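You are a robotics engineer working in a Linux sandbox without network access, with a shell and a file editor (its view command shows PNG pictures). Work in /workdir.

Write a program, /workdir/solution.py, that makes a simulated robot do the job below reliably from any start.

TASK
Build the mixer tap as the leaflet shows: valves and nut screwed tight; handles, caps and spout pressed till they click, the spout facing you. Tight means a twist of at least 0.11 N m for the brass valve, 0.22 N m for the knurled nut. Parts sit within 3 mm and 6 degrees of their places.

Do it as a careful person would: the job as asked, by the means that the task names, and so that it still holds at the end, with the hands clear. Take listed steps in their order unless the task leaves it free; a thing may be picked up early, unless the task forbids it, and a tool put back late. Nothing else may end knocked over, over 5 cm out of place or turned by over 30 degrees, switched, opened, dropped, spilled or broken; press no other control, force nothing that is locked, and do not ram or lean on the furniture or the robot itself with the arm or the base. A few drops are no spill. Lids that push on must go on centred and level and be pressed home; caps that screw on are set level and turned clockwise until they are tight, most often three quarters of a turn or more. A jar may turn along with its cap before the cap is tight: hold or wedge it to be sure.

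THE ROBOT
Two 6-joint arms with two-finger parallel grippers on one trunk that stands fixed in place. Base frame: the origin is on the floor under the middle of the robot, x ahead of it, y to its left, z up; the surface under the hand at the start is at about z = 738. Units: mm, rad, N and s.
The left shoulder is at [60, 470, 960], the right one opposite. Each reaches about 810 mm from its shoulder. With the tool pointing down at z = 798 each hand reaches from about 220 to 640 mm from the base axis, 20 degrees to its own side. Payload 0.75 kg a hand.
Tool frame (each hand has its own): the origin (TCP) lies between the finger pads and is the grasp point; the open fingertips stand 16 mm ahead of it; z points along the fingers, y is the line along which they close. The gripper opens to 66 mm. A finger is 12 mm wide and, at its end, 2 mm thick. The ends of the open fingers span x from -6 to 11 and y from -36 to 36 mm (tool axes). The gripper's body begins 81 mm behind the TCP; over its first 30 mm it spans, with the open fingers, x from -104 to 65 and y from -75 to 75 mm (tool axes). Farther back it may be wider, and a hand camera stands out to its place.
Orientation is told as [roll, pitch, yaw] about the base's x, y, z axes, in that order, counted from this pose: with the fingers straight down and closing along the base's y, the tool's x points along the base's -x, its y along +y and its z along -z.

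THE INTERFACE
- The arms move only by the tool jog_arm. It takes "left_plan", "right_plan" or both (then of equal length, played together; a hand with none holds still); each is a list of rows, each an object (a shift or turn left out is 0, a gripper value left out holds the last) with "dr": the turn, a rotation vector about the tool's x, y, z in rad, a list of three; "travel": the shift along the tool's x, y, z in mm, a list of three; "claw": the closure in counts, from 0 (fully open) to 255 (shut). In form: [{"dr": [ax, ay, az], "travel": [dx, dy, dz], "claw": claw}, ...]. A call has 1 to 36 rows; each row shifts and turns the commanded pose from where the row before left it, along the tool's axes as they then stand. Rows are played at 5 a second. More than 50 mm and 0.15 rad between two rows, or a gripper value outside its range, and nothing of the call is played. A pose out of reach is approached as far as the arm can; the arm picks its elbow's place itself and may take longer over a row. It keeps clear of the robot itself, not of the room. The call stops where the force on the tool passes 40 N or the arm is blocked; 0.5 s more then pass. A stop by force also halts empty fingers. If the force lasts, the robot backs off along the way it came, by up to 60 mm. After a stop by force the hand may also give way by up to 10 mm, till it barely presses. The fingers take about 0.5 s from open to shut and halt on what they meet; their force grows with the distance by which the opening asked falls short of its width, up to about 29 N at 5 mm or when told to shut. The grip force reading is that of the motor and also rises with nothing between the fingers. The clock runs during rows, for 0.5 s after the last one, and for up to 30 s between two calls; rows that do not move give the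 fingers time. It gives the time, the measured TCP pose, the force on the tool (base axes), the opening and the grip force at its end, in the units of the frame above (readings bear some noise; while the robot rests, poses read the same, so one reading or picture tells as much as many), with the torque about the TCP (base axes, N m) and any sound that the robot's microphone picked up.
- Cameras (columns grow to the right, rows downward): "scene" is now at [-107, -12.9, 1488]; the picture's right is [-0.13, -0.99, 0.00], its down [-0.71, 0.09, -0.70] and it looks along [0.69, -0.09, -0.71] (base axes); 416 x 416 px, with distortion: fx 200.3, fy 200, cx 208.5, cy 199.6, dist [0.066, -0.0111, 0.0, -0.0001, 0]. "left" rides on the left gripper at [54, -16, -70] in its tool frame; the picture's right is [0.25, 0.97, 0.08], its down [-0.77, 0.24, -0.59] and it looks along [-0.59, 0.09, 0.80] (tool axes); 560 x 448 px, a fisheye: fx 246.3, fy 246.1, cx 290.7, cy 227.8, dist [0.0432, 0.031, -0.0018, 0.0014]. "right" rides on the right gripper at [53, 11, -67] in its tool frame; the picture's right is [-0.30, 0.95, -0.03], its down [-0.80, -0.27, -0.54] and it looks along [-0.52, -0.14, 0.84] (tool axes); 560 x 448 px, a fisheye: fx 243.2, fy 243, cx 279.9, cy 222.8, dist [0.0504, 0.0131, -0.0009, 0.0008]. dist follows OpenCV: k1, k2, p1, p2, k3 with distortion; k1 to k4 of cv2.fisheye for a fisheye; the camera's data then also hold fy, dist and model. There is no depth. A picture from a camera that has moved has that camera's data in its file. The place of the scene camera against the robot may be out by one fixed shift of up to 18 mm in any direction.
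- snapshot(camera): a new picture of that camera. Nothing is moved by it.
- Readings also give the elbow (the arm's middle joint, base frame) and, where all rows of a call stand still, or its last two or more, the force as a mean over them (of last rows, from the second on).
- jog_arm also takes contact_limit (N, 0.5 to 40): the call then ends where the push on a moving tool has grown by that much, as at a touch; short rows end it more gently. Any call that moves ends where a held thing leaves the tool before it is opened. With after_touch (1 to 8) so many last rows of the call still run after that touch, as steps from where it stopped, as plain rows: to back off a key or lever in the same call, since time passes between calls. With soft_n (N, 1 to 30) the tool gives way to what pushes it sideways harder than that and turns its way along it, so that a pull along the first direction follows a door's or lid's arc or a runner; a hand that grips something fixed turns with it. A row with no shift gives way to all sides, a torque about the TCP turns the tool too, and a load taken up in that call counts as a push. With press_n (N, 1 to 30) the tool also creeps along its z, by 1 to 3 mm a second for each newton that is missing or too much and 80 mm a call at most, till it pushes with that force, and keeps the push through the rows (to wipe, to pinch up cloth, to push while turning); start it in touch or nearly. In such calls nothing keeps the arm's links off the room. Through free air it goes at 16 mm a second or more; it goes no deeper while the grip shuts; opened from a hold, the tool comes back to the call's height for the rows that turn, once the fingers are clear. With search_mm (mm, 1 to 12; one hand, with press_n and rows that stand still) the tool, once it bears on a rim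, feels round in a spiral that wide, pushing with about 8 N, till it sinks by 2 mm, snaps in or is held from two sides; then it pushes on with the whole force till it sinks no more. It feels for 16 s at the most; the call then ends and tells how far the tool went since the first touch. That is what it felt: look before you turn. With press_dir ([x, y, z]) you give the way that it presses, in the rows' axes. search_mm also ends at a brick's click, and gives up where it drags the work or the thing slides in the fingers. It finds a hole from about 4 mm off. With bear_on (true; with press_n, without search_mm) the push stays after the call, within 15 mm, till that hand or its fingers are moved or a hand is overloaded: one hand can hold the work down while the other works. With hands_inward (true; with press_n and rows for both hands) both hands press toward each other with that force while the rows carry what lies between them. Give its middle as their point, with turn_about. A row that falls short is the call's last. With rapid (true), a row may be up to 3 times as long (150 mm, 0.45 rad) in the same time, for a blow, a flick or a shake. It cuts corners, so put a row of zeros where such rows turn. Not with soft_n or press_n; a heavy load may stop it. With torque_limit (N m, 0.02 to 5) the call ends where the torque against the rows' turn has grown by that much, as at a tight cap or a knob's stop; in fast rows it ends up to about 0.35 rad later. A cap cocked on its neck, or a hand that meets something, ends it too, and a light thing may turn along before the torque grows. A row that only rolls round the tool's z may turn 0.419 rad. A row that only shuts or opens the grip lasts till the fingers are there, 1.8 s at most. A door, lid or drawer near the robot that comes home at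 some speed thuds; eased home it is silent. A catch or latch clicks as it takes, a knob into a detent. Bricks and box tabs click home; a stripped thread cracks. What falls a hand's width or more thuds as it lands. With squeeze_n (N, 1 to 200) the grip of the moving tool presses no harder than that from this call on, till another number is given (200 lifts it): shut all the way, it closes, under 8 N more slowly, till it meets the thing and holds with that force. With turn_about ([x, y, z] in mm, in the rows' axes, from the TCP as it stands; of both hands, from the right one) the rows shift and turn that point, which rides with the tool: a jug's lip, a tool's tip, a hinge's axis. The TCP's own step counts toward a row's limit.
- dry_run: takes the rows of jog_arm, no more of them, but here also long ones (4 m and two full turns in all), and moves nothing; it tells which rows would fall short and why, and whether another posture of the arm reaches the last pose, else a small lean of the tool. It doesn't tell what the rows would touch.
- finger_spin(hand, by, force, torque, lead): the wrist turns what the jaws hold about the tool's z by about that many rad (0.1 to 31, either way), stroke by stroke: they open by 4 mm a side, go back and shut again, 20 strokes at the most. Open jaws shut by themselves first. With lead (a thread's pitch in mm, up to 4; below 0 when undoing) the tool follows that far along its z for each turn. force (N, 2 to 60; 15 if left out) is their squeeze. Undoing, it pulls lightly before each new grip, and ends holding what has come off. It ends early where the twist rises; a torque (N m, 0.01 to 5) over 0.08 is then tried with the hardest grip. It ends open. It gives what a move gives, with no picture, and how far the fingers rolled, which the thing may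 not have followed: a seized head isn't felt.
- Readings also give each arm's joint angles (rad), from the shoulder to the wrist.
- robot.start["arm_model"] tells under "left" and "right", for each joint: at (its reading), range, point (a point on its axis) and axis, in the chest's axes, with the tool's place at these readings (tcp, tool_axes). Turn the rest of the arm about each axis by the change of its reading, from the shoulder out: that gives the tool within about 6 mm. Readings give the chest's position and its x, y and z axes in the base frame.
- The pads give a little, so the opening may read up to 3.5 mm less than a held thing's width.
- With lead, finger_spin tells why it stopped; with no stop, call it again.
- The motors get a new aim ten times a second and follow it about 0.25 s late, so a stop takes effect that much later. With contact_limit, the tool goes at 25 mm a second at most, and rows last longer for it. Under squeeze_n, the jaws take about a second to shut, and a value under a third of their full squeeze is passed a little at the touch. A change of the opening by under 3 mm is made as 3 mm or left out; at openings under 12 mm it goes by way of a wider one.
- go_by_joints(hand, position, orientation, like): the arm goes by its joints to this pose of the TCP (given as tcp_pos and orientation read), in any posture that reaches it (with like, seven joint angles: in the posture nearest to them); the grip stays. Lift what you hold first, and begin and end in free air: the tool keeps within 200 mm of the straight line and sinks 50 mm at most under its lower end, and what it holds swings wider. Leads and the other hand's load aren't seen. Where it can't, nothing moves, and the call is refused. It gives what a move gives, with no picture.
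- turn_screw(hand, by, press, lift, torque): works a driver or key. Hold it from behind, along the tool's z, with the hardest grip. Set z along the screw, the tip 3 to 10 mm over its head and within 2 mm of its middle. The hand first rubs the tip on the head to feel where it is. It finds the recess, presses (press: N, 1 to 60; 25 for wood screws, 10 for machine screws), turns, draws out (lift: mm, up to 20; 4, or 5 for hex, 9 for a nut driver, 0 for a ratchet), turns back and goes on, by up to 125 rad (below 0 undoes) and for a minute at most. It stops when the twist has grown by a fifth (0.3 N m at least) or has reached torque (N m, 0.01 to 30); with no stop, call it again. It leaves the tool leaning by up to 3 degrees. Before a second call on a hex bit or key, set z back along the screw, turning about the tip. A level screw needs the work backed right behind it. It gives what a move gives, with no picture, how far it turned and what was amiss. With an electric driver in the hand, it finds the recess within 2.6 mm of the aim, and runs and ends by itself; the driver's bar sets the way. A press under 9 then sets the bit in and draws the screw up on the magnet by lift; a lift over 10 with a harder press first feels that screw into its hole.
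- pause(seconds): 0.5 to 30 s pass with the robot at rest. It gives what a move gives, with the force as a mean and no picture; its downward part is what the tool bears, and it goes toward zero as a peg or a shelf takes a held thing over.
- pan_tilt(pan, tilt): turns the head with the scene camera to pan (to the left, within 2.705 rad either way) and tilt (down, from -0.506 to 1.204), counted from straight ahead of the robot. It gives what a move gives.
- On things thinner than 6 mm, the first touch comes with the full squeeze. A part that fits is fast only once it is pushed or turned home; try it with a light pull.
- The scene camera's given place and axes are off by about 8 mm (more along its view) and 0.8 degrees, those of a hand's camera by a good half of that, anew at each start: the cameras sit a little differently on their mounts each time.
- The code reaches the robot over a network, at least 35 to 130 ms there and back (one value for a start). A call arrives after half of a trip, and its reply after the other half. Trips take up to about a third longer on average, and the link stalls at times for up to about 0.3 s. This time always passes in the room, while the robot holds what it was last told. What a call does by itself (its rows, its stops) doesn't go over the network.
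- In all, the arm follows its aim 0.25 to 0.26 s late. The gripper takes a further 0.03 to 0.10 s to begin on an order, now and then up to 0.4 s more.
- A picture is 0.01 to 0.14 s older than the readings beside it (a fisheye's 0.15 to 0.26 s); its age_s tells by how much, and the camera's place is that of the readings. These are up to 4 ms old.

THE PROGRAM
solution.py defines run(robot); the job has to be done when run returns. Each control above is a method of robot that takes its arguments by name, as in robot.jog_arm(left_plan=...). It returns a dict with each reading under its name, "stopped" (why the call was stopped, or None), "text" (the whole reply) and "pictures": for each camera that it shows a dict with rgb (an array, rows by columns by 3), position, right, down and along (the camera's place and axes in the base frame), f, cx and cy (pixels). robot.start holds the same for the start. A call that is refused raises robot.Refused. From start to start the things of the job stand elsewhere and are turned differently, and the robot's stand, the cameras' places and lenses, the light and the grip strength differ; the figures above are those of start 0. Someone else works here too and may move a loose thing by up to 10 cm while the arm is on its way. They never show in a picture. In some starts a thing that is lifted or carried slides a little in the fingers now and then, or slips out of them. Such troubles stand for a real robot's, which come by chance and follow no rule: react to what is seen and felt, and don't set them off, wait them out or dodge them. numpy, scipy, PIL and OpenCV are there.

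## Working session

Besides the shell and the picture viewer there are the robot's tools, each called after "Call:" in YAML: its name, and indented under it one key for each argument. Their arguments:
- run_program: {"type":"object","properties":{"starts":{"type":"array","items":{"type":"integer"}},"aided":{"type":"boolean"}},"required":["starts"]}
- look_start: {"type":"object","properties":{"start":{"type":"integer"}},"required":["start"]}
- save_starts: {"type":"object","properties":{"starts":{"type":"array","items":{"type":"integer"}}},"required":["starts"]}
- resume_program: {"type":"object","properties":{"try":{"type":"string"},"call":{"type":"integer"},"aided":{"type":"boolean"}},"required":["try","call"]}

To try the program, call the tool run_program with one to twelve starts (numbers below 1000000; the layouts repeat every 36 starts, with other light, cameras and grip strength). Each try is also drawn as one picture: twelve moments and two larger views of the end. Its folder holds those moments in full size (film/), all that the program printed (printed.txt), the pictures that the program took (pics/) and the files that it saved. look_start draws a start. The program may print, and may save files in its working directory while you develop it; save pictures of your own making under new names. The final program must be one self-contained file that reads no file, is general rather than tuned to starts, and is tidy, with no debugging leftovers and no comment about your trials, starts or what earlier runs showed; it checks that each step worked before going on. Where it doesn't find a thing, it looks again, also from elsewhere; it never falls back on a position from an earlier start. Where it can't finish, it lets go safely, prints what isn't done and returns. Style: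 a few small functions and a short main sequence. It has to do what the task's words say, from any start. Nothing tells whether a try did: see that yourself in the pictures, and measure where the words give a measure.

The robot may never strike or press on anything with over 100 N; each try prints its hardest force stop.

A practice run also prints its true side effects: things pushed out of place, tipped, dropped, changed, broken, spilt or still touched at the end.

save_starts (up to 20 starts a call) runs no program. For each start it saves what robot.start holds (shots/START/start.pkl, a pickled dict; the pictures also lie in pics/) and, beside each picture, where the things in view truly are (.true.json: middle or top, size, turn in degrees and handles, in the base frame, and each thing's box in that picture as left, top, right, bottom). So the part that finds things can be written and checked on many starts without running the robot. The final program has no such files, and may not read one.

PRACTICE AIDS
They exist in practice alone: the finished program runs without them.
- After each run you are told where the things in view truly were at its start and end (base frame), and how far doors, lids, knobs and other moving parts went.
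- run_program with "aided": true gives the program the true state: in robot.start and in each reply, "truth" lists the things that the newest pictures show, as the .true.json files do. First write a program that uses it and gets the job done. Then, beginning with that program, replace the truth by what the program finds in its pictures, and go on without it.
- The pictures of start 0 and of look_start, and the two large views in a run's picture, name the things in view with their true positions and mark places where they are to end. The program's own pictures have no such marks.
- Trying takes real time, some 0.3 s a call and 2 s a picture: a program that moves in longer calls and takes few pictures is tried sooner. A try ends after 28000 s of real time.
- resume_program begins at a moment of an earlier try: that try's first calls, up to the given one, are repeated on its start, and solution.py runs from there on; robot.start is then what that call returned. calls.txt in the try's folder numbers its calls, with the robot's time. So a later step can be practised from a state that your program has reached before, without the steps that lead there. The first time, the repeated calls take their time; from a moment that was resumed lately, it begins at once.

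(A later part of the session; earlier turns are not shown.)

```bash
        cost = strain(arm, tools).max() + 30 * (1 - share)
        if cost < np.inf and np.ptp(arm.inverse(tools)[:, 5]) < 2:
            cost += crowding(tools[0], WIDEST, world.obstacles()) + max(crowding(t, WIDEST, others) for t in tools)
            options.append((cost, arm, grip, angle * share))
    cost, arm, grip, angle = min(options, key=lambda option: option[0], default=(np.inf,) * 4)
    if cost == np.inf:
        raise Failed("the body is out of reach")
    arm.open()
    world.travel(arm, world.body @ grip @ at(0, 0, -60))
    if not world.look(arm).located:
        raise Failed("the tap is not where it was")
    arm.settle(world.body @ grip @ at(0, 0, -45), world.body @ grip @ at(0, 0, -28), 2)
    arm.move(world.body @ grip, 5)
    arm.shut()
    grip = inv(world.body) @ arm.tool
    angles = np.linspace(0, angle + np.copysign(0.05, angle), 3 + int(abs(angle) / 0.05))
    arm.follow([arm.inverse(swung(world.body, end, a) @ grip) for a in angles], push=-5)
    arm.relax()
    world.shifted(arm.tool @ inv(grip))
    arm.open()
    arm.move(arm.tool @ at(0, 0, -70))
    arm.anchor()
    if not world.look(arm, wide=True).located:
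        raise Failed("the tap is not where it was")


def face_front(world):
    """Walk the body to where both hands can work on it, its labels toward the robot."""
    for _ in range(24):
        swings, in_way = plan_walk(world)
        if not len(swings):
            return
        if in_way:
            body, swept = world.body, Shape()
            for end, angle in swings:
                swept += join(world.shape("body", swung(body, end, a)) for a in np.linspace(0, angle, 5))
                body = swung(body, end, angle)
            part = in_way[0]
            seats = [body @ seat for kind, x in STEPS if kind == part.kind for seat in seats_of(world, kind, x)]
            put_down(world, best_relay(world, part, seats, swept))
        else:
            swing(world, *swings[0])
    raise Failed("the body does not come round")
EOF
cat > src/i_assembly.py <<'EOF'
# ---------------------------------------------------------------- building the tap

STEPS = [("ring", -80), ("ring", 80), ("valve", -80), ("valve", 80), ("cover", -80), ("cover", 80),
         ("bush", 0), ("nut", 0), ("handle", -80), ("handle", 80), ("cap", -80), ("cap", 80), ("spout", 0)]


def seats_of(world, kind, x):
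    """The poses on the body in which a part may be set down."""
    return [world.at(x, 0, KINDS[kind].rest) @ rz(i * pi / 12) for i in range(4 if kind == "valve" else 1)]


def fetch(world, kind, x):
    """Take a part so that it can go on its seat; if need be, lay it down elsewhere first."""
    for _ in range(4):
        parts = [arm.held for arm in world.arms if arm.held] or [
            part for part in world.parts
            if part.kind == kind and part.seat is None and (kind != "cap" or part.red == (x < 0))]
        if not parts:
            raise Failed(f"no {kind} is in sight")
        seats = [world.body @ seat for seat in seats_of(world, kind, x)]
        carry = min((best_carry(world, part, beginnings(world, part), seats) for part in parts),
                    key=lambda carry: min(carry.cost, 99) + norm((carry.part.frame - seats[0])[:2, 3]) / 50)
        if carry.cost < np.inf:
            seat = inv(world.body) @ carry.frame
            pick(world, carry)
            return carry.arm, seat
        put_down(world, best_relay(world, carry.part, seats))
    raise Failed(f"the {kind} can't be brought to its seat")


def insert(world, arm, seat):
    """Set the held part into its seat with a light touch, trying round it where it meets the rim."""
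    kind = KINDS[arm.held.kind]
    depth, off = (kind.entry - kind.rest) * world.scale, (0, 0)

    def goal(height):
        return at(*off, height) @ world.body @ seat @ inv(arm.hold)

    world.travel(arm, goal(depth + 35))
    watch(world, arm)
    for attempt in range(12):
        off = around(1, 0.7 * np.sqrt(attempt), phase=2.4 * attempt)[0, :2]
        arm.run_in(goal(depth + 14), goal(depth + 5))
        watch(world, arm)
        arm.settle(goal(depth + 14), goal(depth + 4), 0.9)
        if lower(arm, goal, depth, 0) < depth / 2:
            return
        arm.move(at(0, 0, 8) @ arm.tool, 4, push=0)
    raise Failed(f"the {arm.held.kind} does not go in")


def push_home(arm):
    """Push down harder and harder; tells whether it clicked."""
    start = arm.tool
    for push in (5, 8, 11, 14, 17, 20, 23, 26, 30):
        arm.move(at(0, 0, arm.tool[2, 3] - start[2, 3]) @ start, push=push)
        if "snap" in arm.text or "click" in arm.text:
            return True
        if arm.stopped or arm.tool[2, 3] < start[2, 3] - (8 if arm.held else 20):
            break
    return False


def inspect(world, arm, part):
    """Look at a part on the tap; tells the height of its foot. One that sits askew counts as loose."""
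    support = refit(world, part, [world.look(arm)], (0.03, 0.03, 0.05, 0.7, 0.7, 3))
    seen = inv(world.body) @ part.frame
    if support < 0.35:
        world.parts.remove(part)
        raise Failed(f"the {part.kind} is not on the tap")
    if norm((seen - part.seat)[:2, 3]) > 3.5 or seen[2, 2] < np.cos(0.15):
        part.seat, part.fast = None, False
        raise Failed(f"the {part.kind} sits askew")
    part.seat = flat(*part.seat[:2, 3], seen[2, 3], yaw_of(seen))
    part.frame = world.body @ part.seat
    return seen[2, 3] / world.scale


def arm_over(world, part):
    return min(world.arms, key=lambda arm: norm(part.frame[:3, 3] - arm.shoulder))


def screw(world, part):
    """Turn a part clockwise, stroke by stroke, until it is tight."""
    kind, arm = KINDS[part.kind], arm_over(world, part)
    height, width = kind.grips[0]
    grips = [pinching(world.at(0, 0, height), (i + 0.5) * pi / 3) for i in range(6)]
    grip = min(grips, key=lambda grip: abs((arm.inverse(part.frame @ grip) - arm.bias)[5] + 2.35))

    def goal(rise):
        return at(0, 0, rise) @ world.body @ part.seat @ grip

    arm.open()
    world.travel(arm, goal(50))
    world.look(arm)
    arm.run_in(goal(35), goal(20))
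    world.look(arm)
    loose = None
    for _ in range(12):
        arm.settle(goal(10), goal(0), 1)
        arm.shut()
        if not -7 < arm.width - width * world.scale < 1.5:
            raise Failed(f"the fingers missed the {part.kind}")
        arm.move(arm.tool, push=3)
        first = arm.angles[5]
        arm.roll(0.3, 0.1, torque_limit=0.12)
        loose = np.clip(arm.twist, 0, 0.2) if loose is None else loose
        if not arm.stopped:
            arm.roll(2.55 - arm.aim[5], 0.145, torque_limit=0.12)
        for _ in range(10 if arm.stopped else 0):
            if arm.twist < loose + kind.twist:
                arm.roll(0.035, 0.1)
        part.fast = arm.twist > loose + kind.twist
        turned = arm.angles[5] - first
        sunk = min(1.8 * turned / (2 * pi), part.seat[2, 3] - kind.level * world.scale)
        part.seat = at(0, 0, -sunk) @ part.seat @ rz(-turned)
        arm.open()
        if part.fast:
            break
        back = (arm.angles[5] + 2.9) // (pi / 3) * pi / 3
        arm.relax()
        arm.roll(-back, 0.4)
        grip = grip @ rz(-back)
    arm.move(at(0, 0, 45) @ arm.tool)
    arm.anchor()
    return arm


def press(world, part):
    """Press on a part's top with the fingertips."""
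    kind, arm = KINDS[part.kind], arm_over(world, part)
    grips = np.array([world.at(0, 0, kind.height) @ rz(i * pi / 6) @ ry(lean) @ DOWN @ at(-3.5, 0, -16)
                      for i in range(12) for lean in (0, 0.15)])
    grip = grips[strain(arm, part.frame @ grips).argmin()]

    def goal(height):
        return at(0, 0, height) @ part.frame @ grip

    arm.open(kind.press_width * world.scale)
    world.travel(arm, goal(35))
    world.look(arm)
    arm.settle(goal(16), goal(5), 0.9)
    arm.run_in(goal(16), goal(-1), push=0)
    part.fast = push_home(arm) or not kind.clicks
    arm.relax()
    arm.move(at(0, 0, 35) @ arm.tool)
    arm.anchor()
    arm.open()
    return arm


def mount(world, name, x):
    """One step of the leaflet: put the part on, make it fast and check it."""
    kind = KINDS[name]
    part = next((part for part in world.parts
                 if part.kind == name and part.seat is not None and abs(part.seat[0, 3] - x) < 20), None)
    if part is None:
        arm, seat = fetch(world, name, x)
        part = arm.held
        insert(world, arm, seat)
        part.fast = kind.clicks and push_home(arm)
        release(world, arm)
        part.seat = seat
        level = inspect(world, arm, part)
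    if not part.fast and (kind.twist or kind.press_width):
        arm = screw(world, part) if kind.twist else press(world, part)
        level = inspect(world, arm, part)
        if not part.fast:
            raise Failed(f"the {name} is not fast")


def back_off(world):
    """Free both hands of whatever they touch, keeping only a part that is truly held."""
    for arm in world.arms:
        if arm.held and arm.width < 3:
            world.parts.remove(arm.held)
            arm.held = None
        if norm((arm.tool - arm.home)[:3, 3]) > 60:
            arm.relax()
            if not arm.held:
                arm.open(arm.width + 12)
            arm.move(at(0, 0, 40) @ arm.tool if arm.held else arm.tool @ at(0, 0, -40), push=0)
            arm.anchor()


def persist(world, job, *details):
    """Do a job; where it fails, look round afresh and try again."""
    for attempt in range(5):
        try:
            if attempt:
                back_off(world)
                look_round(world, attempt)
            return job(world, *details)
        except Failed as trouble:
            print(f"{trouble}; trying again")
    raise Failed("it failed five times")


def run(robot):
    world, left = World(robot), list(STEPS)
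    try:
        for arm in world.arms:
            calibrate(world, arm)
        look_round(world, 0)
        persist(world, face_front)
        while left:
            persist(world, mount, *left[0])
            left.pop(0)
    except (Failed, robot.Refused) as trouble:
        print(f"Stopped: {trouble}. Not done:", ", ".join(name for name, _ in left))
    for arm in world.arms:
        world.travel(arm, arm.home)
EOF
cat > dev/lab.py <<'EOF'
import sys,pickle,os,time,traceback
import tap
from tap import *
np.set_printoptions(precision=1,suppress=True,linewidth=190)
NAME={'trim ring':'ring','nylon bush':'bush','knurled nut':'nut','valve cover':'cover','red cap':'cap','blue cap':'cap','cross handle':'handle','brass valve':'valve','curved spout':'spout'}
OUT=None;W=[None]
def P(*a):
    global OUT
    if OUT is None: OUT=open('out.txt','w')
    print(f'[{Rob.n}]',*[round(float(x),2) if isinstance(x,(float,np.floating)) else x for x in a],file=OUT,flush=True)
class Rob:
    n=0;truth=[];last=None;t=0
    def __init__(s,robot,n=0): s.r=robot;s.start=robot.start;s.Refused=robot.Refused;Rob.n=n;Rob.truth=robot.start.get('truth',[]);s.seen=list(Rob.truth)
    def __getattr__(s,name):
        def call(**kw):
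            r=getattr(s.r,name)(**kw);Rob.n+=1;Rob.last=r;Rob.t=r.get('t',Rob.t)
            if 'truth' in r: Rob.truth=r['truth'];s.seen+=r['truth']
            extra=[l for l in r['text'].split('\n') if not l.startswith(('t:','left_','right_','chest','head','left joints','right joints','stops so far','truth'))] if name!='snapshot' else []
            if extra: P('   >>',name,' / '.join(extra).split('; the commanded')[0][:230])
            return r
        return call
def keep(w,tag,*more):
    r=w.robot;w.robot=None
    for a in w.arms: a.robot=None
    pickle.dump((Rob.n,w,*more),open(f'state_{tag}.pkl','wb'));w.robot=r
    for a in w.arms: a.robot=r
def restore(robot,path):
    n,w=pickle.load(open(path,'rb'))[:2];w.robot=Rob(robot,n);W[0]=w
    for a in w.arms: a.robot=w.robot
    return w
def true_parts(w):
    seen=w.robot.seen;b=[t for t in seen if t['name']=='tap parts board'][-1];off=w.board[:3,3]-[*b['centre'][:2],b['foot_top_z'][0]+12*w.scale];out=[]
    for t in seen[::-1]:
        k=NAME.get(t['name'])
        if not k: continue
        if k=='spout': F=w.board@w.at(345,20.5,5.5)@rx(.05)
        else: F=at(*(t['centre']+off))@rz(np.radians(t['yaw']))@rx(np.radians(t['tilt']))@w.at(0,0,-KINDS[k].height/2)
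        same=[p for p in out if p.kind==k]
        if len(same)<KINDS[k].count and all(norm((p.frame-F)[:3,3])>25 for p in same): out.append(Part(k,F,'red' in t['name']))
    return out
def rel(name,near=None):
    """truth of a thing in the body's frame"""
    b=[t for t in Rob.truth if t['name']=='tap body']
    if not b: return ''
    b=b[0];B=inv(at(*b['centre'][:2],b['foot_top_z'][0])@rz(np.radians(b['yaw'])));s=b['size'][0]/260
    L=[(apply(B,[*t['centre'][:2],t['foot_top_z'][0]])/s,t['yaw']-b['yaw'],t['tilt']) for t in Rob.truth if NAME.get(t['name'])==name]
    if near is not None: L=sorted(L,key=lambda l:norm(l[0][:2]-near[:2]))[:1]
    return 'T'+' '.join(f'{l[0]} y{l[1]:.0f} t{l[2]}' for l in L)
def show(M): return np.r_[M[:3,3],np.degrees(turn_of(M))]
def onbody(w,F):
    M=inv(w.body)@F;return f'{M[:3,3]/w.scale} y{np.degrees(yaw_of(M)):.0f} t{np.degrees(np.arccos(min(1,M[2,2]))):.1f}'
def where(w,p,F=None):
    F=p.frame if F is None else F;return f'{p.kind} {onbody(w,F)} '+rel(p.kind,(inv(w.body)@F)[:3,3])
def inhand(a): return where(W[0],a.held,a.tool@a.hold) if a.held else ''
def hook(name,before=None,after=None,owner=tap):
    f=getattr(owner,name)
    def g(*a,**k):
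        if before: before(*a,**k)
        t=time.process_time();r=f(*a,**k);g.cpu=time.process_time()-t
        if after: after(r,*a,**k)
        return r
    setattr(owner,name,g)
def tb(): return [(t['centre'][:2],t['yaw'],t['tilt']) for t in Rob.truth if t['name'] in('tap body','tap parts board')]
def lean(M): return int(round(np.degrees(np.arccos(np.clip(-M[2,2],-1,1)))))
def instrument():
    tap.print=lambda *a:P('!!',*a)
    hook('__init__',after=lambda r,w,robot:W.__setitem__(0,w),owner=World)
    hook('locate',after=lambda r,w,a,v,wide:r or P('   locate failed',v.fit.support,[(len(f),round(float(f.sum()/(len(f)+.01)),2)) for f in v.fit.found]),owner=World)
    hook('calibrate',after=lambda r,*a:P('calibrate',r))
    hook('mount',before=lambda w,k,x:(P('==',k,x,'t',Rob.t),keep(w,Rob.n)))
    hook('face_front',before=lambda w:(P('== body t',Rob.t),keep(w,Rob.n)))
    hook('plan_walk',after=lambda r,w:P('walk',(r[0]*[1,57.3]).round().astype(int).tolist(),[p.kind for p in r[1]]))
    hook('swing',after=lambda r,w,*a:P('swung',w.state[17:19],np.degrees(wrap(w.state[19])),tb()))
    hook('relax',before=lambda a:norm(a.force)>18 and P('   relax from',a.force,a.twist,a.width),owner=Arm)
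    hook('pick',before=lambda w,c:P('pick',c.arm.side,'cost',c.cost,'leans',lean(c.part.frame@c.grip),lean(c.frame@c.grip),where(w,c.part)),after=lambda r,w,c:P('   got',c.arm.width-c.width,show(c.grip@c.arm.hold)))
    hook('best_relay',after=lambda r,w,*a:P('relay to',onbody(w,r.frame),'cpu',tap.best_relay.cpu))
    hook('refit',after=lambda r,w,p,v,s:len(v)==1 and (P('   refit',r,where(w,p)),keep(w,Rob.n)))
    hook('refit_hold',after=lambda r,w,a,v:(P('   hold',r,v.fit.support,a.hold[:3,3],inhand(a)),keep(w,Rob.n)))
    hook('lower',after=lambda r,a,g,s,e:P('   lower',r,'of',s,a.force,inhand(a)))
    hook('push_home',after=lambda r,a:P('   push',r,a.force,inhand(a)))
    hook('roll',after=lambda r,a,ang,*x,**k:ang>0 and P('   roll',ang,a.angles[5],'tw',a.twist,a.width,a.force),owner=Arm)
    def saveviews(r,w,*a):
        P('survey',len(r),np.array([v.fit.support for v in r])*100//1,w.state[12:]);keep(w,f'survey{Rob.n}',[(v.lens,v.frame,v.cover) for v in r],true_parts(w) if Rob.truth else None,w.robot.seen[-600:])
    hook('survey',after=saveviews)
def truth_look(w,attempt):
    if not w.scale: P('overview',w.overview());w.parts=[Part('spout',w.board@w.at(345,20.5,5.5)@rx(.05))]
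    if len(w.parts)==13: return
    tap.survey(w);old=[p for p in w.parts if p.seat is not None or p in [a.held for a in w.arms]]
    w.parts=old+[p for p in true_parts(w) if all(o.kind!=p.kind or norm((o.frame-p.frame)[:3,3])>25 for o in old)]
def go(robot,state=None,first=0):
    instrument()
    try:
        if state is None: return tap.run(Rob(robot))
        w=restore(robot,'/workdir/runs/'+state)
        if first<0: tap.persist(w,tap.face_front)
        for s in STEPS[max(first,0):]: tap.persist(w,tap.mount,*s)
        for a in w.arms: w.travel(a,a.home)
    except Exception: P('!! CRASH',traceback.format_exc())
    finally: P('END t',Rob.t,'cpu',time.process_time())
EOF
cat > solution.py <<'EOF'
import sys;sys.path.insert(0,'/workdir/dev')
import lab
lab.tap.look_round=lab.truth_look
def run(robot): lab.go(robot)
EOF
python dev/build.py
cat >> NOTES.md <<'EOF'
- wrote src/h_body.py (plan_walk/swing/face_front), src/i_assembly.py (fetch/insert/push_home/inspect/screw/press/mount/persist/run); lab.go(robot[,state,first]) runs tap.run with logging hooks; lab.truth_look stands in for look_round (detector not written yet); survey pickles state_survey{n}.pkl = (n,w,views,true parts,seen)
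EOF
cat > tmp/off.py <<'EOF'
import sys,time;sys.path[:0]=['/workdir/dev','/workdir/tmp']
from lab import *
from layouts import things
class R:
    def __init__(s,k): s.start=pickle.load(open(f'/workdir/shots/{k}/start.pkl','rb'));s.seen=things(k)
def fake(k):
    r=R(k);w=World(r);b=[t for t in r.seen if t['name']=='tap parts board'][0];o=[t for t in r.seen if t['name']=='tap body'][0];s=b['size'][0]/780
    w.state[12:]=*b['centre'][:2],b['foot_top_z'][0]+12*s,np.radians(b['yaw']),s,*o['centre'][:2],np.radians(o['yaw']);w.parts=true_parts(w)
    for a in w.arms: a.angles=a.aim=a.inverse(a.home)
    return w
class V: located=True
def follow(a,path,push=None):
    a.angles=a.aim=np.array(path[-1])
    if (np.abs(np.diff(path,axis=0))>.6).any(): LOG.append('JUMP')
Arm.follow=follow;Arm.jog=lambda *a,**k:None;Arm.anchor=lambda a:None;World.look=lambda *a,**k:V;tap.refit=lambda *a:1;tap.refit_hold=lambda *a:1
Arm.open=lambda a,w=66:setattr(a,'width',min(w,66));Arm.shut=lambda a:setattr(a,'width',getattr(a,'next',50))
hook('pick',before=lambda w,c:(setattr(c.arm,'next',c.width-1),LOG.append(f'{c.part.kind[:2]}{c.arm.side[0].upper()}{lean(c.part.frame@c.grip)}/{lean(c.frame@c.grip)}')))
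hook('swing',before=lambda *a:LOG.append('S'));hook('put_down',after=lambda *a:LOG.append('>'))
def one(k):
    global LOG;LOG=[];w=fake(k);t=time.process_time()
    try: tap.face_front(w);LOG.append(f'yaw{np.degrees(w.state[19]):.0f}')
    except Failed as e: LOG.append(f'FAIL({e})')
    for kind,x in STEPS:
        try:
            a,seat=tap.fetch(w,kind,x);p=a.held;insert(w,a,seat);release(w,a);p.seat=seat@w.at(0,0,KINDS[kind].level-KINDS[kind].rest);p.frame=w.body@p.seat
        except Failed as e:
            LOG.append(f'FAIL({kind} {e})')
            for a in w.arms: a.held=None;a.angles=a.inverse(a.home)
    return f'{k} '+' '.join(l.replace('0/0','') if l[3:]=='0/0' else l for l in LOG)+f' {time.process_time()-t:.0f}s'
if __name__=='__main__':
    from multiprocessing import Pool
    for l in Pool(2).imap(one,[int(a) for a in sys.argv[1:]] or range(36)): print(l,flush=True)
EOF
export OMP_NUM_THREADS=1 OPENBLAS_NUM_THREADS=1; timeout 550 python tmp/off.py 0 1 3 16 21 25 28 32
```

```text
0 FAIL(the valve can't be taken where it lies) riR20/20 riR FAIL(valve the valve can't be taken where it lies) FAIL(valve the valve can't be taken where it lies) coR30/30 coR buL40/40 nuL40/40 haR20/20 haL10/10 > haR10/10 caL30/30 caR30/30 FAIL(cap no free way for the arm) spR3/0 8s
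1 S S S S S S S yaw-86 riL10/10 riR FAIL(valve the valve can't be taken where it lies) FAIL(valve the valve can't be taken where it lies) coL20/20 coR buL30/30 nuL30/30 haL20/20 haR20/20 caL20/20 caR20/20 spR3/0 13s
3 FAIL(the valve can't be taken where it lies) riR riR20/20 FAIL(valve the valve can't be taken where it lies) FAIL(valve the valve can't be taken where it lies) coR10/10 coR30/30 buL60/60 nuL10/10 > nuR haR50/50 haL40/40 caR40/40 caR30/30 spR3/0 11s
16 coR > S S S S S S S S S S S S S S S S S S S S S S S FAIL(the body does not come round) riR10/10 riR FAIL(valve the valve can't be taken where it lies) FAIL(valve the valve can't be taken where it lies) coR10/10 coR buL40/40 nuL30/30 haL20/20 haR40/40 caL20/20 caR30/30 spR3/0 19s
21 coL20/20 > S S FAIL(the body is out of reach) riL riR > riL30/30 FAIL(valve the valve can't be taken where it lies) FAIL(valve the valve can't be taken where it lies) coL coL30/30 buL10/10 nuL10/10 haL10/10 FAIL(handle the handle can't be taken where it lies) caL caR50/50 spR13/10 > spL20/20 20s
25 S S yaw-89 riL riR FAIL(valve the valve can't be taken where it lies) FAIL(valve the valve can't be taken where it lies) coL coR buL nuL20/20 haL haR caL caR20/20 spR13/10 10s
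28 S S S yaw-93 riR riR FAIL(valve the valve can't be taken where it lies) FAIL(valve the valve can't be taken where it lies) coR coR20/20 buL50/49 > buL41/40 nuL40/40 haL20/20 haR20/20 caR20/20 caR30/30 FAIL(cap no free way for the arm) spR3/0 11s
32 FAIL(the valve can't be taken where it lies) riR20/20 riL30/30 vaR41/60 FAIL(valve the valve can't be taken where it lies) coR20/20 coL30/30 buL50/50 nuL50/50 haR40/40 FAIL(handle no free way for the arm) haL30/30 caL > caR20/20 caR40/40 spR28/30 FAIL(spout no free way for the arm) 10s
```

```bash
cd /workdir && wc -l src/*.py dev/*.py
```

```text
    68 src/a_geometry.py
   176 src/b_shapes.py
   164 src/c_pictures.py
   175 src/d_arm.py
   177 src/e_world.py
   109 src/f_finding.py
   202 src/g_handling.py
   120 src/h_body.py
   212 src/i_assembly.py
     4 dev/build.py
    59 dev/collect.py
    27 dev/ctl.py
    78 dev/edge.py
    75 dev/geo.py
    99 dev/lab.py
    19 dev/plot.py
    23 dev/see.py
    73 dev/shapes.py
  1419 dev/tap.py
  3279 total
```

```bash
cd /workdir && cat src/a_geometry.py src/b_shapes.py
```

```text
"""Build the mixer tap.

The board, the body and the parts are found by fitting their outlines to the pictures. The same
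fits tell how far each arm's joint readings are off. Sizes are nominal: they are multiplied by one
common scale, which is measured as well. Units are mm, rad and N; poses are 4 x 4 matrices.
"""
from dataclasses import dataclass, replace
from itertools import combinations, product

import cv2
import numpy as np
from numpy import pi
from numpy.linalg import inv, norm
from scipy.spatial import ConvexHull
from scipy.spatial.transform import Rotation


class Failed(Exception):
    """A step did not work."""


# ---------------------------------------------------------------- poses

def pose(vector):
    """The pose with this rotation vector and shift."""
    out = np.eye(4)
    out[:3, :3] = cv2.Rodrigues(np.array(vector[:3], float))[0]
    out[:3, 3] = vector[3:]
    return out


def at(x, y, z):
    return pose([0, 0, 0, x, y, z])


def rx(angle):
    return pose([angle, 0, 0, 0, 0, 0])


def ry(angle):
    return pose([0, angle, 0, 0, 0, 0])


def rz(angle):
    return pose([0, 0, angle, 0, 0, 0])


def scaled(scale):
    return np.diag([scale, scale, scale, 1.0])


def turn_of(frame):
    return Rotation.from_matrix(frame[:3, :3]).as_rotvec()


def yaw_of(frame):
    return np.arctan2(frame[1, 0], frame[0, 0])


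def wrap(angle):
    return (angle + pi) % (2 * pi) - pi


def apply(frame, points):
    return np.asarray(points) @ frame[:3, :3].T + frame[:3, 3]


DOWN = ry(pi)
# ---------------------------------------------------------------- shapes

class Shape:
    """Convex solids and samples of their edges.

    A solid is (planes, middle, radius). A sample is a point, a tangent and two normals: it is
    part of the outline unless both normals face the eye or both face away.
    """

    def __init__(self, edges=(), solids=()):
        self.edges = np.reshape(edges, (-1, 4, 3))
        self.solids = list(solids)

    def __add__(self, other):
        return Shape(np.vstack([self.edges, other.edges]), self.solids + other.solids)

    def moved(self, frame):
        scale, back = norm(frame[:3, 0]), inv(frame)
        edges = self.edges @ frame[:3, :3].T
        edges[:, 0] += frame[:3, 3]
        return Shape(edges, [(planes @ back * scale, apply(frame, middle), radius * scale)
                             for planes, middle, radius in self.solids])

    def hides(self, points, eye):
        hidden = np.zeros(len(points), bool)
        length = norm(eye - points, axis=1)
        ray = (eye - points) / length[:, None]
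        for planes, middle, radius in self.solids:
            off = eye - middle
            near = np.flatnonzero(off @ off - (ray @ off) ** 2 < radius ** 2)
            if len(near):
                rate = ray[near] @ planes[:, :3].T + 1e-9
                cut = -(points[near] @ planes[:, :3].T + planes[:, 3] + 0.2) / rate
                leave = np.where(rate > 0, cut, length[near, None]).min(1)
                hidden[near] |= np.where(rate < 0, cut, 0).max(1) < leave
        return hidden

    def outline(self, eye):
        facing = ((eye - self.edges[:, :1]) * self.edges[:, 2:]).sum(2)
        edges = self.edges[facing.prod(1) <= 0]
        return edges[~self.hides(edges[:, 0], eye)]

    def distance(self, points, most=30.0):
        """How far each point is at least from the solids."""
        gap = np.full(len(points), most)
        low, high = points.min(0), points.max(0)
        for planes, middle, radius in self.solids:
            if norm(middle - middle.clip(low, high)) < radius + most:
                near = ((points - middle) ** 2).sum(1) < (radius + most) ** 2
                outside = (points[near] @ planes[:, :3].T + planes[:, 3]).max(1)
                gap[near] = np.minimum(gap[near], outside)
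        return gap


def solid(corners):
    corners = np.array(corners, float)
    middle = (corners.min(0) + corners.max(0)) / 2
    planes = np.unique(ConvexHull(corners).equations.round(4), axis=0)
    return Shape(solids=[(planes, middle, norm(corners - middle, axis=1).max())])


def line(start, end, step=4):
    way = np.subtract(end, start)
    count = max(1, int(norm(way) / step))
    return Shape([[start + way * (i + 0.5) / count, way / norm(way), 0 * way, 0 * way]
                  for i in range(count)])


def join(shapes):
    return sum(shapes, Shape())


def loop(corners, z, step=5):
    return join(line((*a, z), (*b, z), step) for a, b in zip(corners, np.roll(corners, 1, 0)))


def oblong(x, y, half_x, half_y):
    return np.array([(-1, -1), (1, -1), (1, 1), (-1, 1)]) * (half_x, half_y) + (x, y)


def slab(corners, low, high, step):
    return solid([(*c, z) for c in corners for z in (low, high)]) + loop(corners, high, step)


def prism(corners, low, high, step):
    uprights = join(line((*c, low), (*c, high)) for c in corners)
    return slab(corners, low, high, step) + loop(corners, low, step) + uprights


def around(count, radius=1.0, z=0.0, phase=0.0):
    angle = np.arange(count) * 2 * pi / count + phase
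    return np.c_[radius * np.cos(angle), radius * np.sin(angle), np.full(count, z)]


def rim(radius, z):
    count = int(np.clip(2.4 * radius, 14, 40))
    none = around(count, 0)
    return Shape(np.stack([around(count, radius, z), around(count, phase=pi / 2), none, none], 1))


def barrel(radius, low, high, step=3.5):
    """A cylinder with its two side lines."""
    count = max(1, int((high - low) / step))
    sides = [np.stack([around(48, radius, low + (high - low) * (i + 0.5) / count)]
                      + [around(48, phase=a) for a in (pi / 2, -pi / 48, pi / 48)], 1)
             for i in range(count)]
    return Shape(sides) + solid(np.vstack([around(20, radius, low), around(20, radius, high)]))


def sleeve(radius, bore, low, high):
    return barrel(radius, low, high) + rim(radius, high) + rim(bore, high)


def board_shape():
    socket = sleeve(16.8, 10.1, 0, 13.5)
    cap_seat = barrel(13.2, 0, 12.2) + rim(13.2, 12.2)
    ring_seat = Shape(solids=barrel(17, 0, 8).solids)
    fixtures = [(socket, -190, 0), (socket, 190, 0), (cap_seat, -270, -95), (cap_seat, 270, -95),
                (ring_seat, -190, -95), (ring_seat, 190, -95),
                (barrel(8.6, 0, 14) + rim(8.6, 14), -275, -10),
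                (barrel(16.8, 0, 30) + rim(16.8, 0) + rim(16.8, 30), 345, 20)]
    plate = oblong(0, 0, 390, 150)
    return (slab(plate, -12, 0, 12) + loop(plate, -12, 12)
            + join(shape.moved(at(x, y, 0)) for shape, x, y in fixtures))


def body_shape():
    deck = np.vstack([around(16, 27, phase=-pi / 2)[:9, :2] + (83, 0),
                      [(-100, 27), (-107, 24), (-110, 17), (-110, -17), (-107, -24), (-100, -27)]])
    ends = join(sleeve(13.3, 9.9, 50, 61).moved(at(x, 0, 0)) + loop(oblong(x, -42, 25, 9), 24.8)
                for x in (-80, 80))
    return (prism(oblong(0, 0, 129.8, 54.8), 0.2, 24.3, 7) + slab(deck, 24, 48.7, 8)
            + sleeve(16, 13.2, 50, 84.6) + ends)


def handle_shape():
    spoke = barrel(3.4, 12, 19) + barrel(5.4, 20, 25) + barrel(3.8, 25, 28)
    return (sleeve(12, 6.6, 0, 25) + rim(12, 0)
            + join(spoke.moved(rz(i * pi / 2) @ at(0, 0, 17) @ ry(pi / 2)) for i in range(4)))


def spout_shape():
    bend = join(barrel(9.5, -7.5, 7.5).moved(at(0, -48, 129.5) @ rx(a) @ at(0, 48, 0))
                for a in (np.arange(10) + 0.5) * pi / 10)
    outlet = (barrel(9.5, 100, 129.5) + rim(9.5, 100)).moved(at(0, -96, 0))
    return (barrel(9.2, 0, 25) + barrel(13, 25, 29) + rim(13, 27) + barrel(9.5, 29, 129.5)
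            + bend + outlet)


SHAPES = {
    "board": board_shape(),
    "body": body_shape(),
    "ring": barrel(22.7, 0, 7) + rim(22.7, 0) + rim(22.7, 7) + rim(21.3, 9) + rim(14, 9),
    "valve": (barrel(8.9, 0, 11) + rim(8.7, 0) + prism(around(6, 12.7)[:, :2], 11, 25.5, 3.5)
              + barrel(7.9, 26, 31) + rim(7.9, 31) + barrel(3.9, 31, 54) + rim(3.7, 54)),
    "cover": barrel(18.4, 0, 25) + rim(18.5, 0) + rim(18.4, 25) + rim(15.3, 28) + rim(4.5, 28),
    "bush": (barrel(12.4, 0, 20) + rim(12.4, 0) + rim(9.7, 0) + rim(16, 20)
             + sleeve(16, 9.7, 20, 28)),
    "nut": barrel(21.3, 0, 22) + rim(21.3, 0) + rim(17, 0) + rim(19.7, 24.5) + rim(10.5, 24.5),
    "handle": handle_shape(),
    "cap": barrel(6, 0, 4.3) + rim(6, 0) + barrel(10.3, 4.3, 12.5) + rim(10.3, 4.3) + rim(10.3, 12.5),
    "spout": spout_shape(),
}

# One finger in the tool frame, with y counted from its pad: two solids and its sharpest edges.
FINGER = [[(8.5, 0, 16), (8.5, 1.8, 16), (-1, 0, 16), (-1, 1.8, 16),
           (-27, 7, -54), (22, 7, -54), (20, 27, -41), (-22, 27, -41)],
          [(16, 19, -23), (18, 33, -28), (22, 42, -42), (24, 42, -85), (24, 7, -85),
           (-30, 7, -85), (-30, 42, -85), (-27, 7, -50), (-22, 40, -42), (-17, 19, -23)]]
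FINGER_SOLID = join(solid(corners) for corners in FINGER)
FINGER_BACK = line((8.7, 2.6, 14), (17.1, 20.5, -27))
FINGER_PAD = line((7.5, 0.1, 15.9), (0, -0.2, 15.1), 1.8) + line((-1.6, 0, 14), (-26.1, 6.9, -53.9))


def finger_frames(width):
    return [np.diag([1.0, side, 1, 1]) @ at(0, width / 2, 0) for side in (-1, 1)]
```

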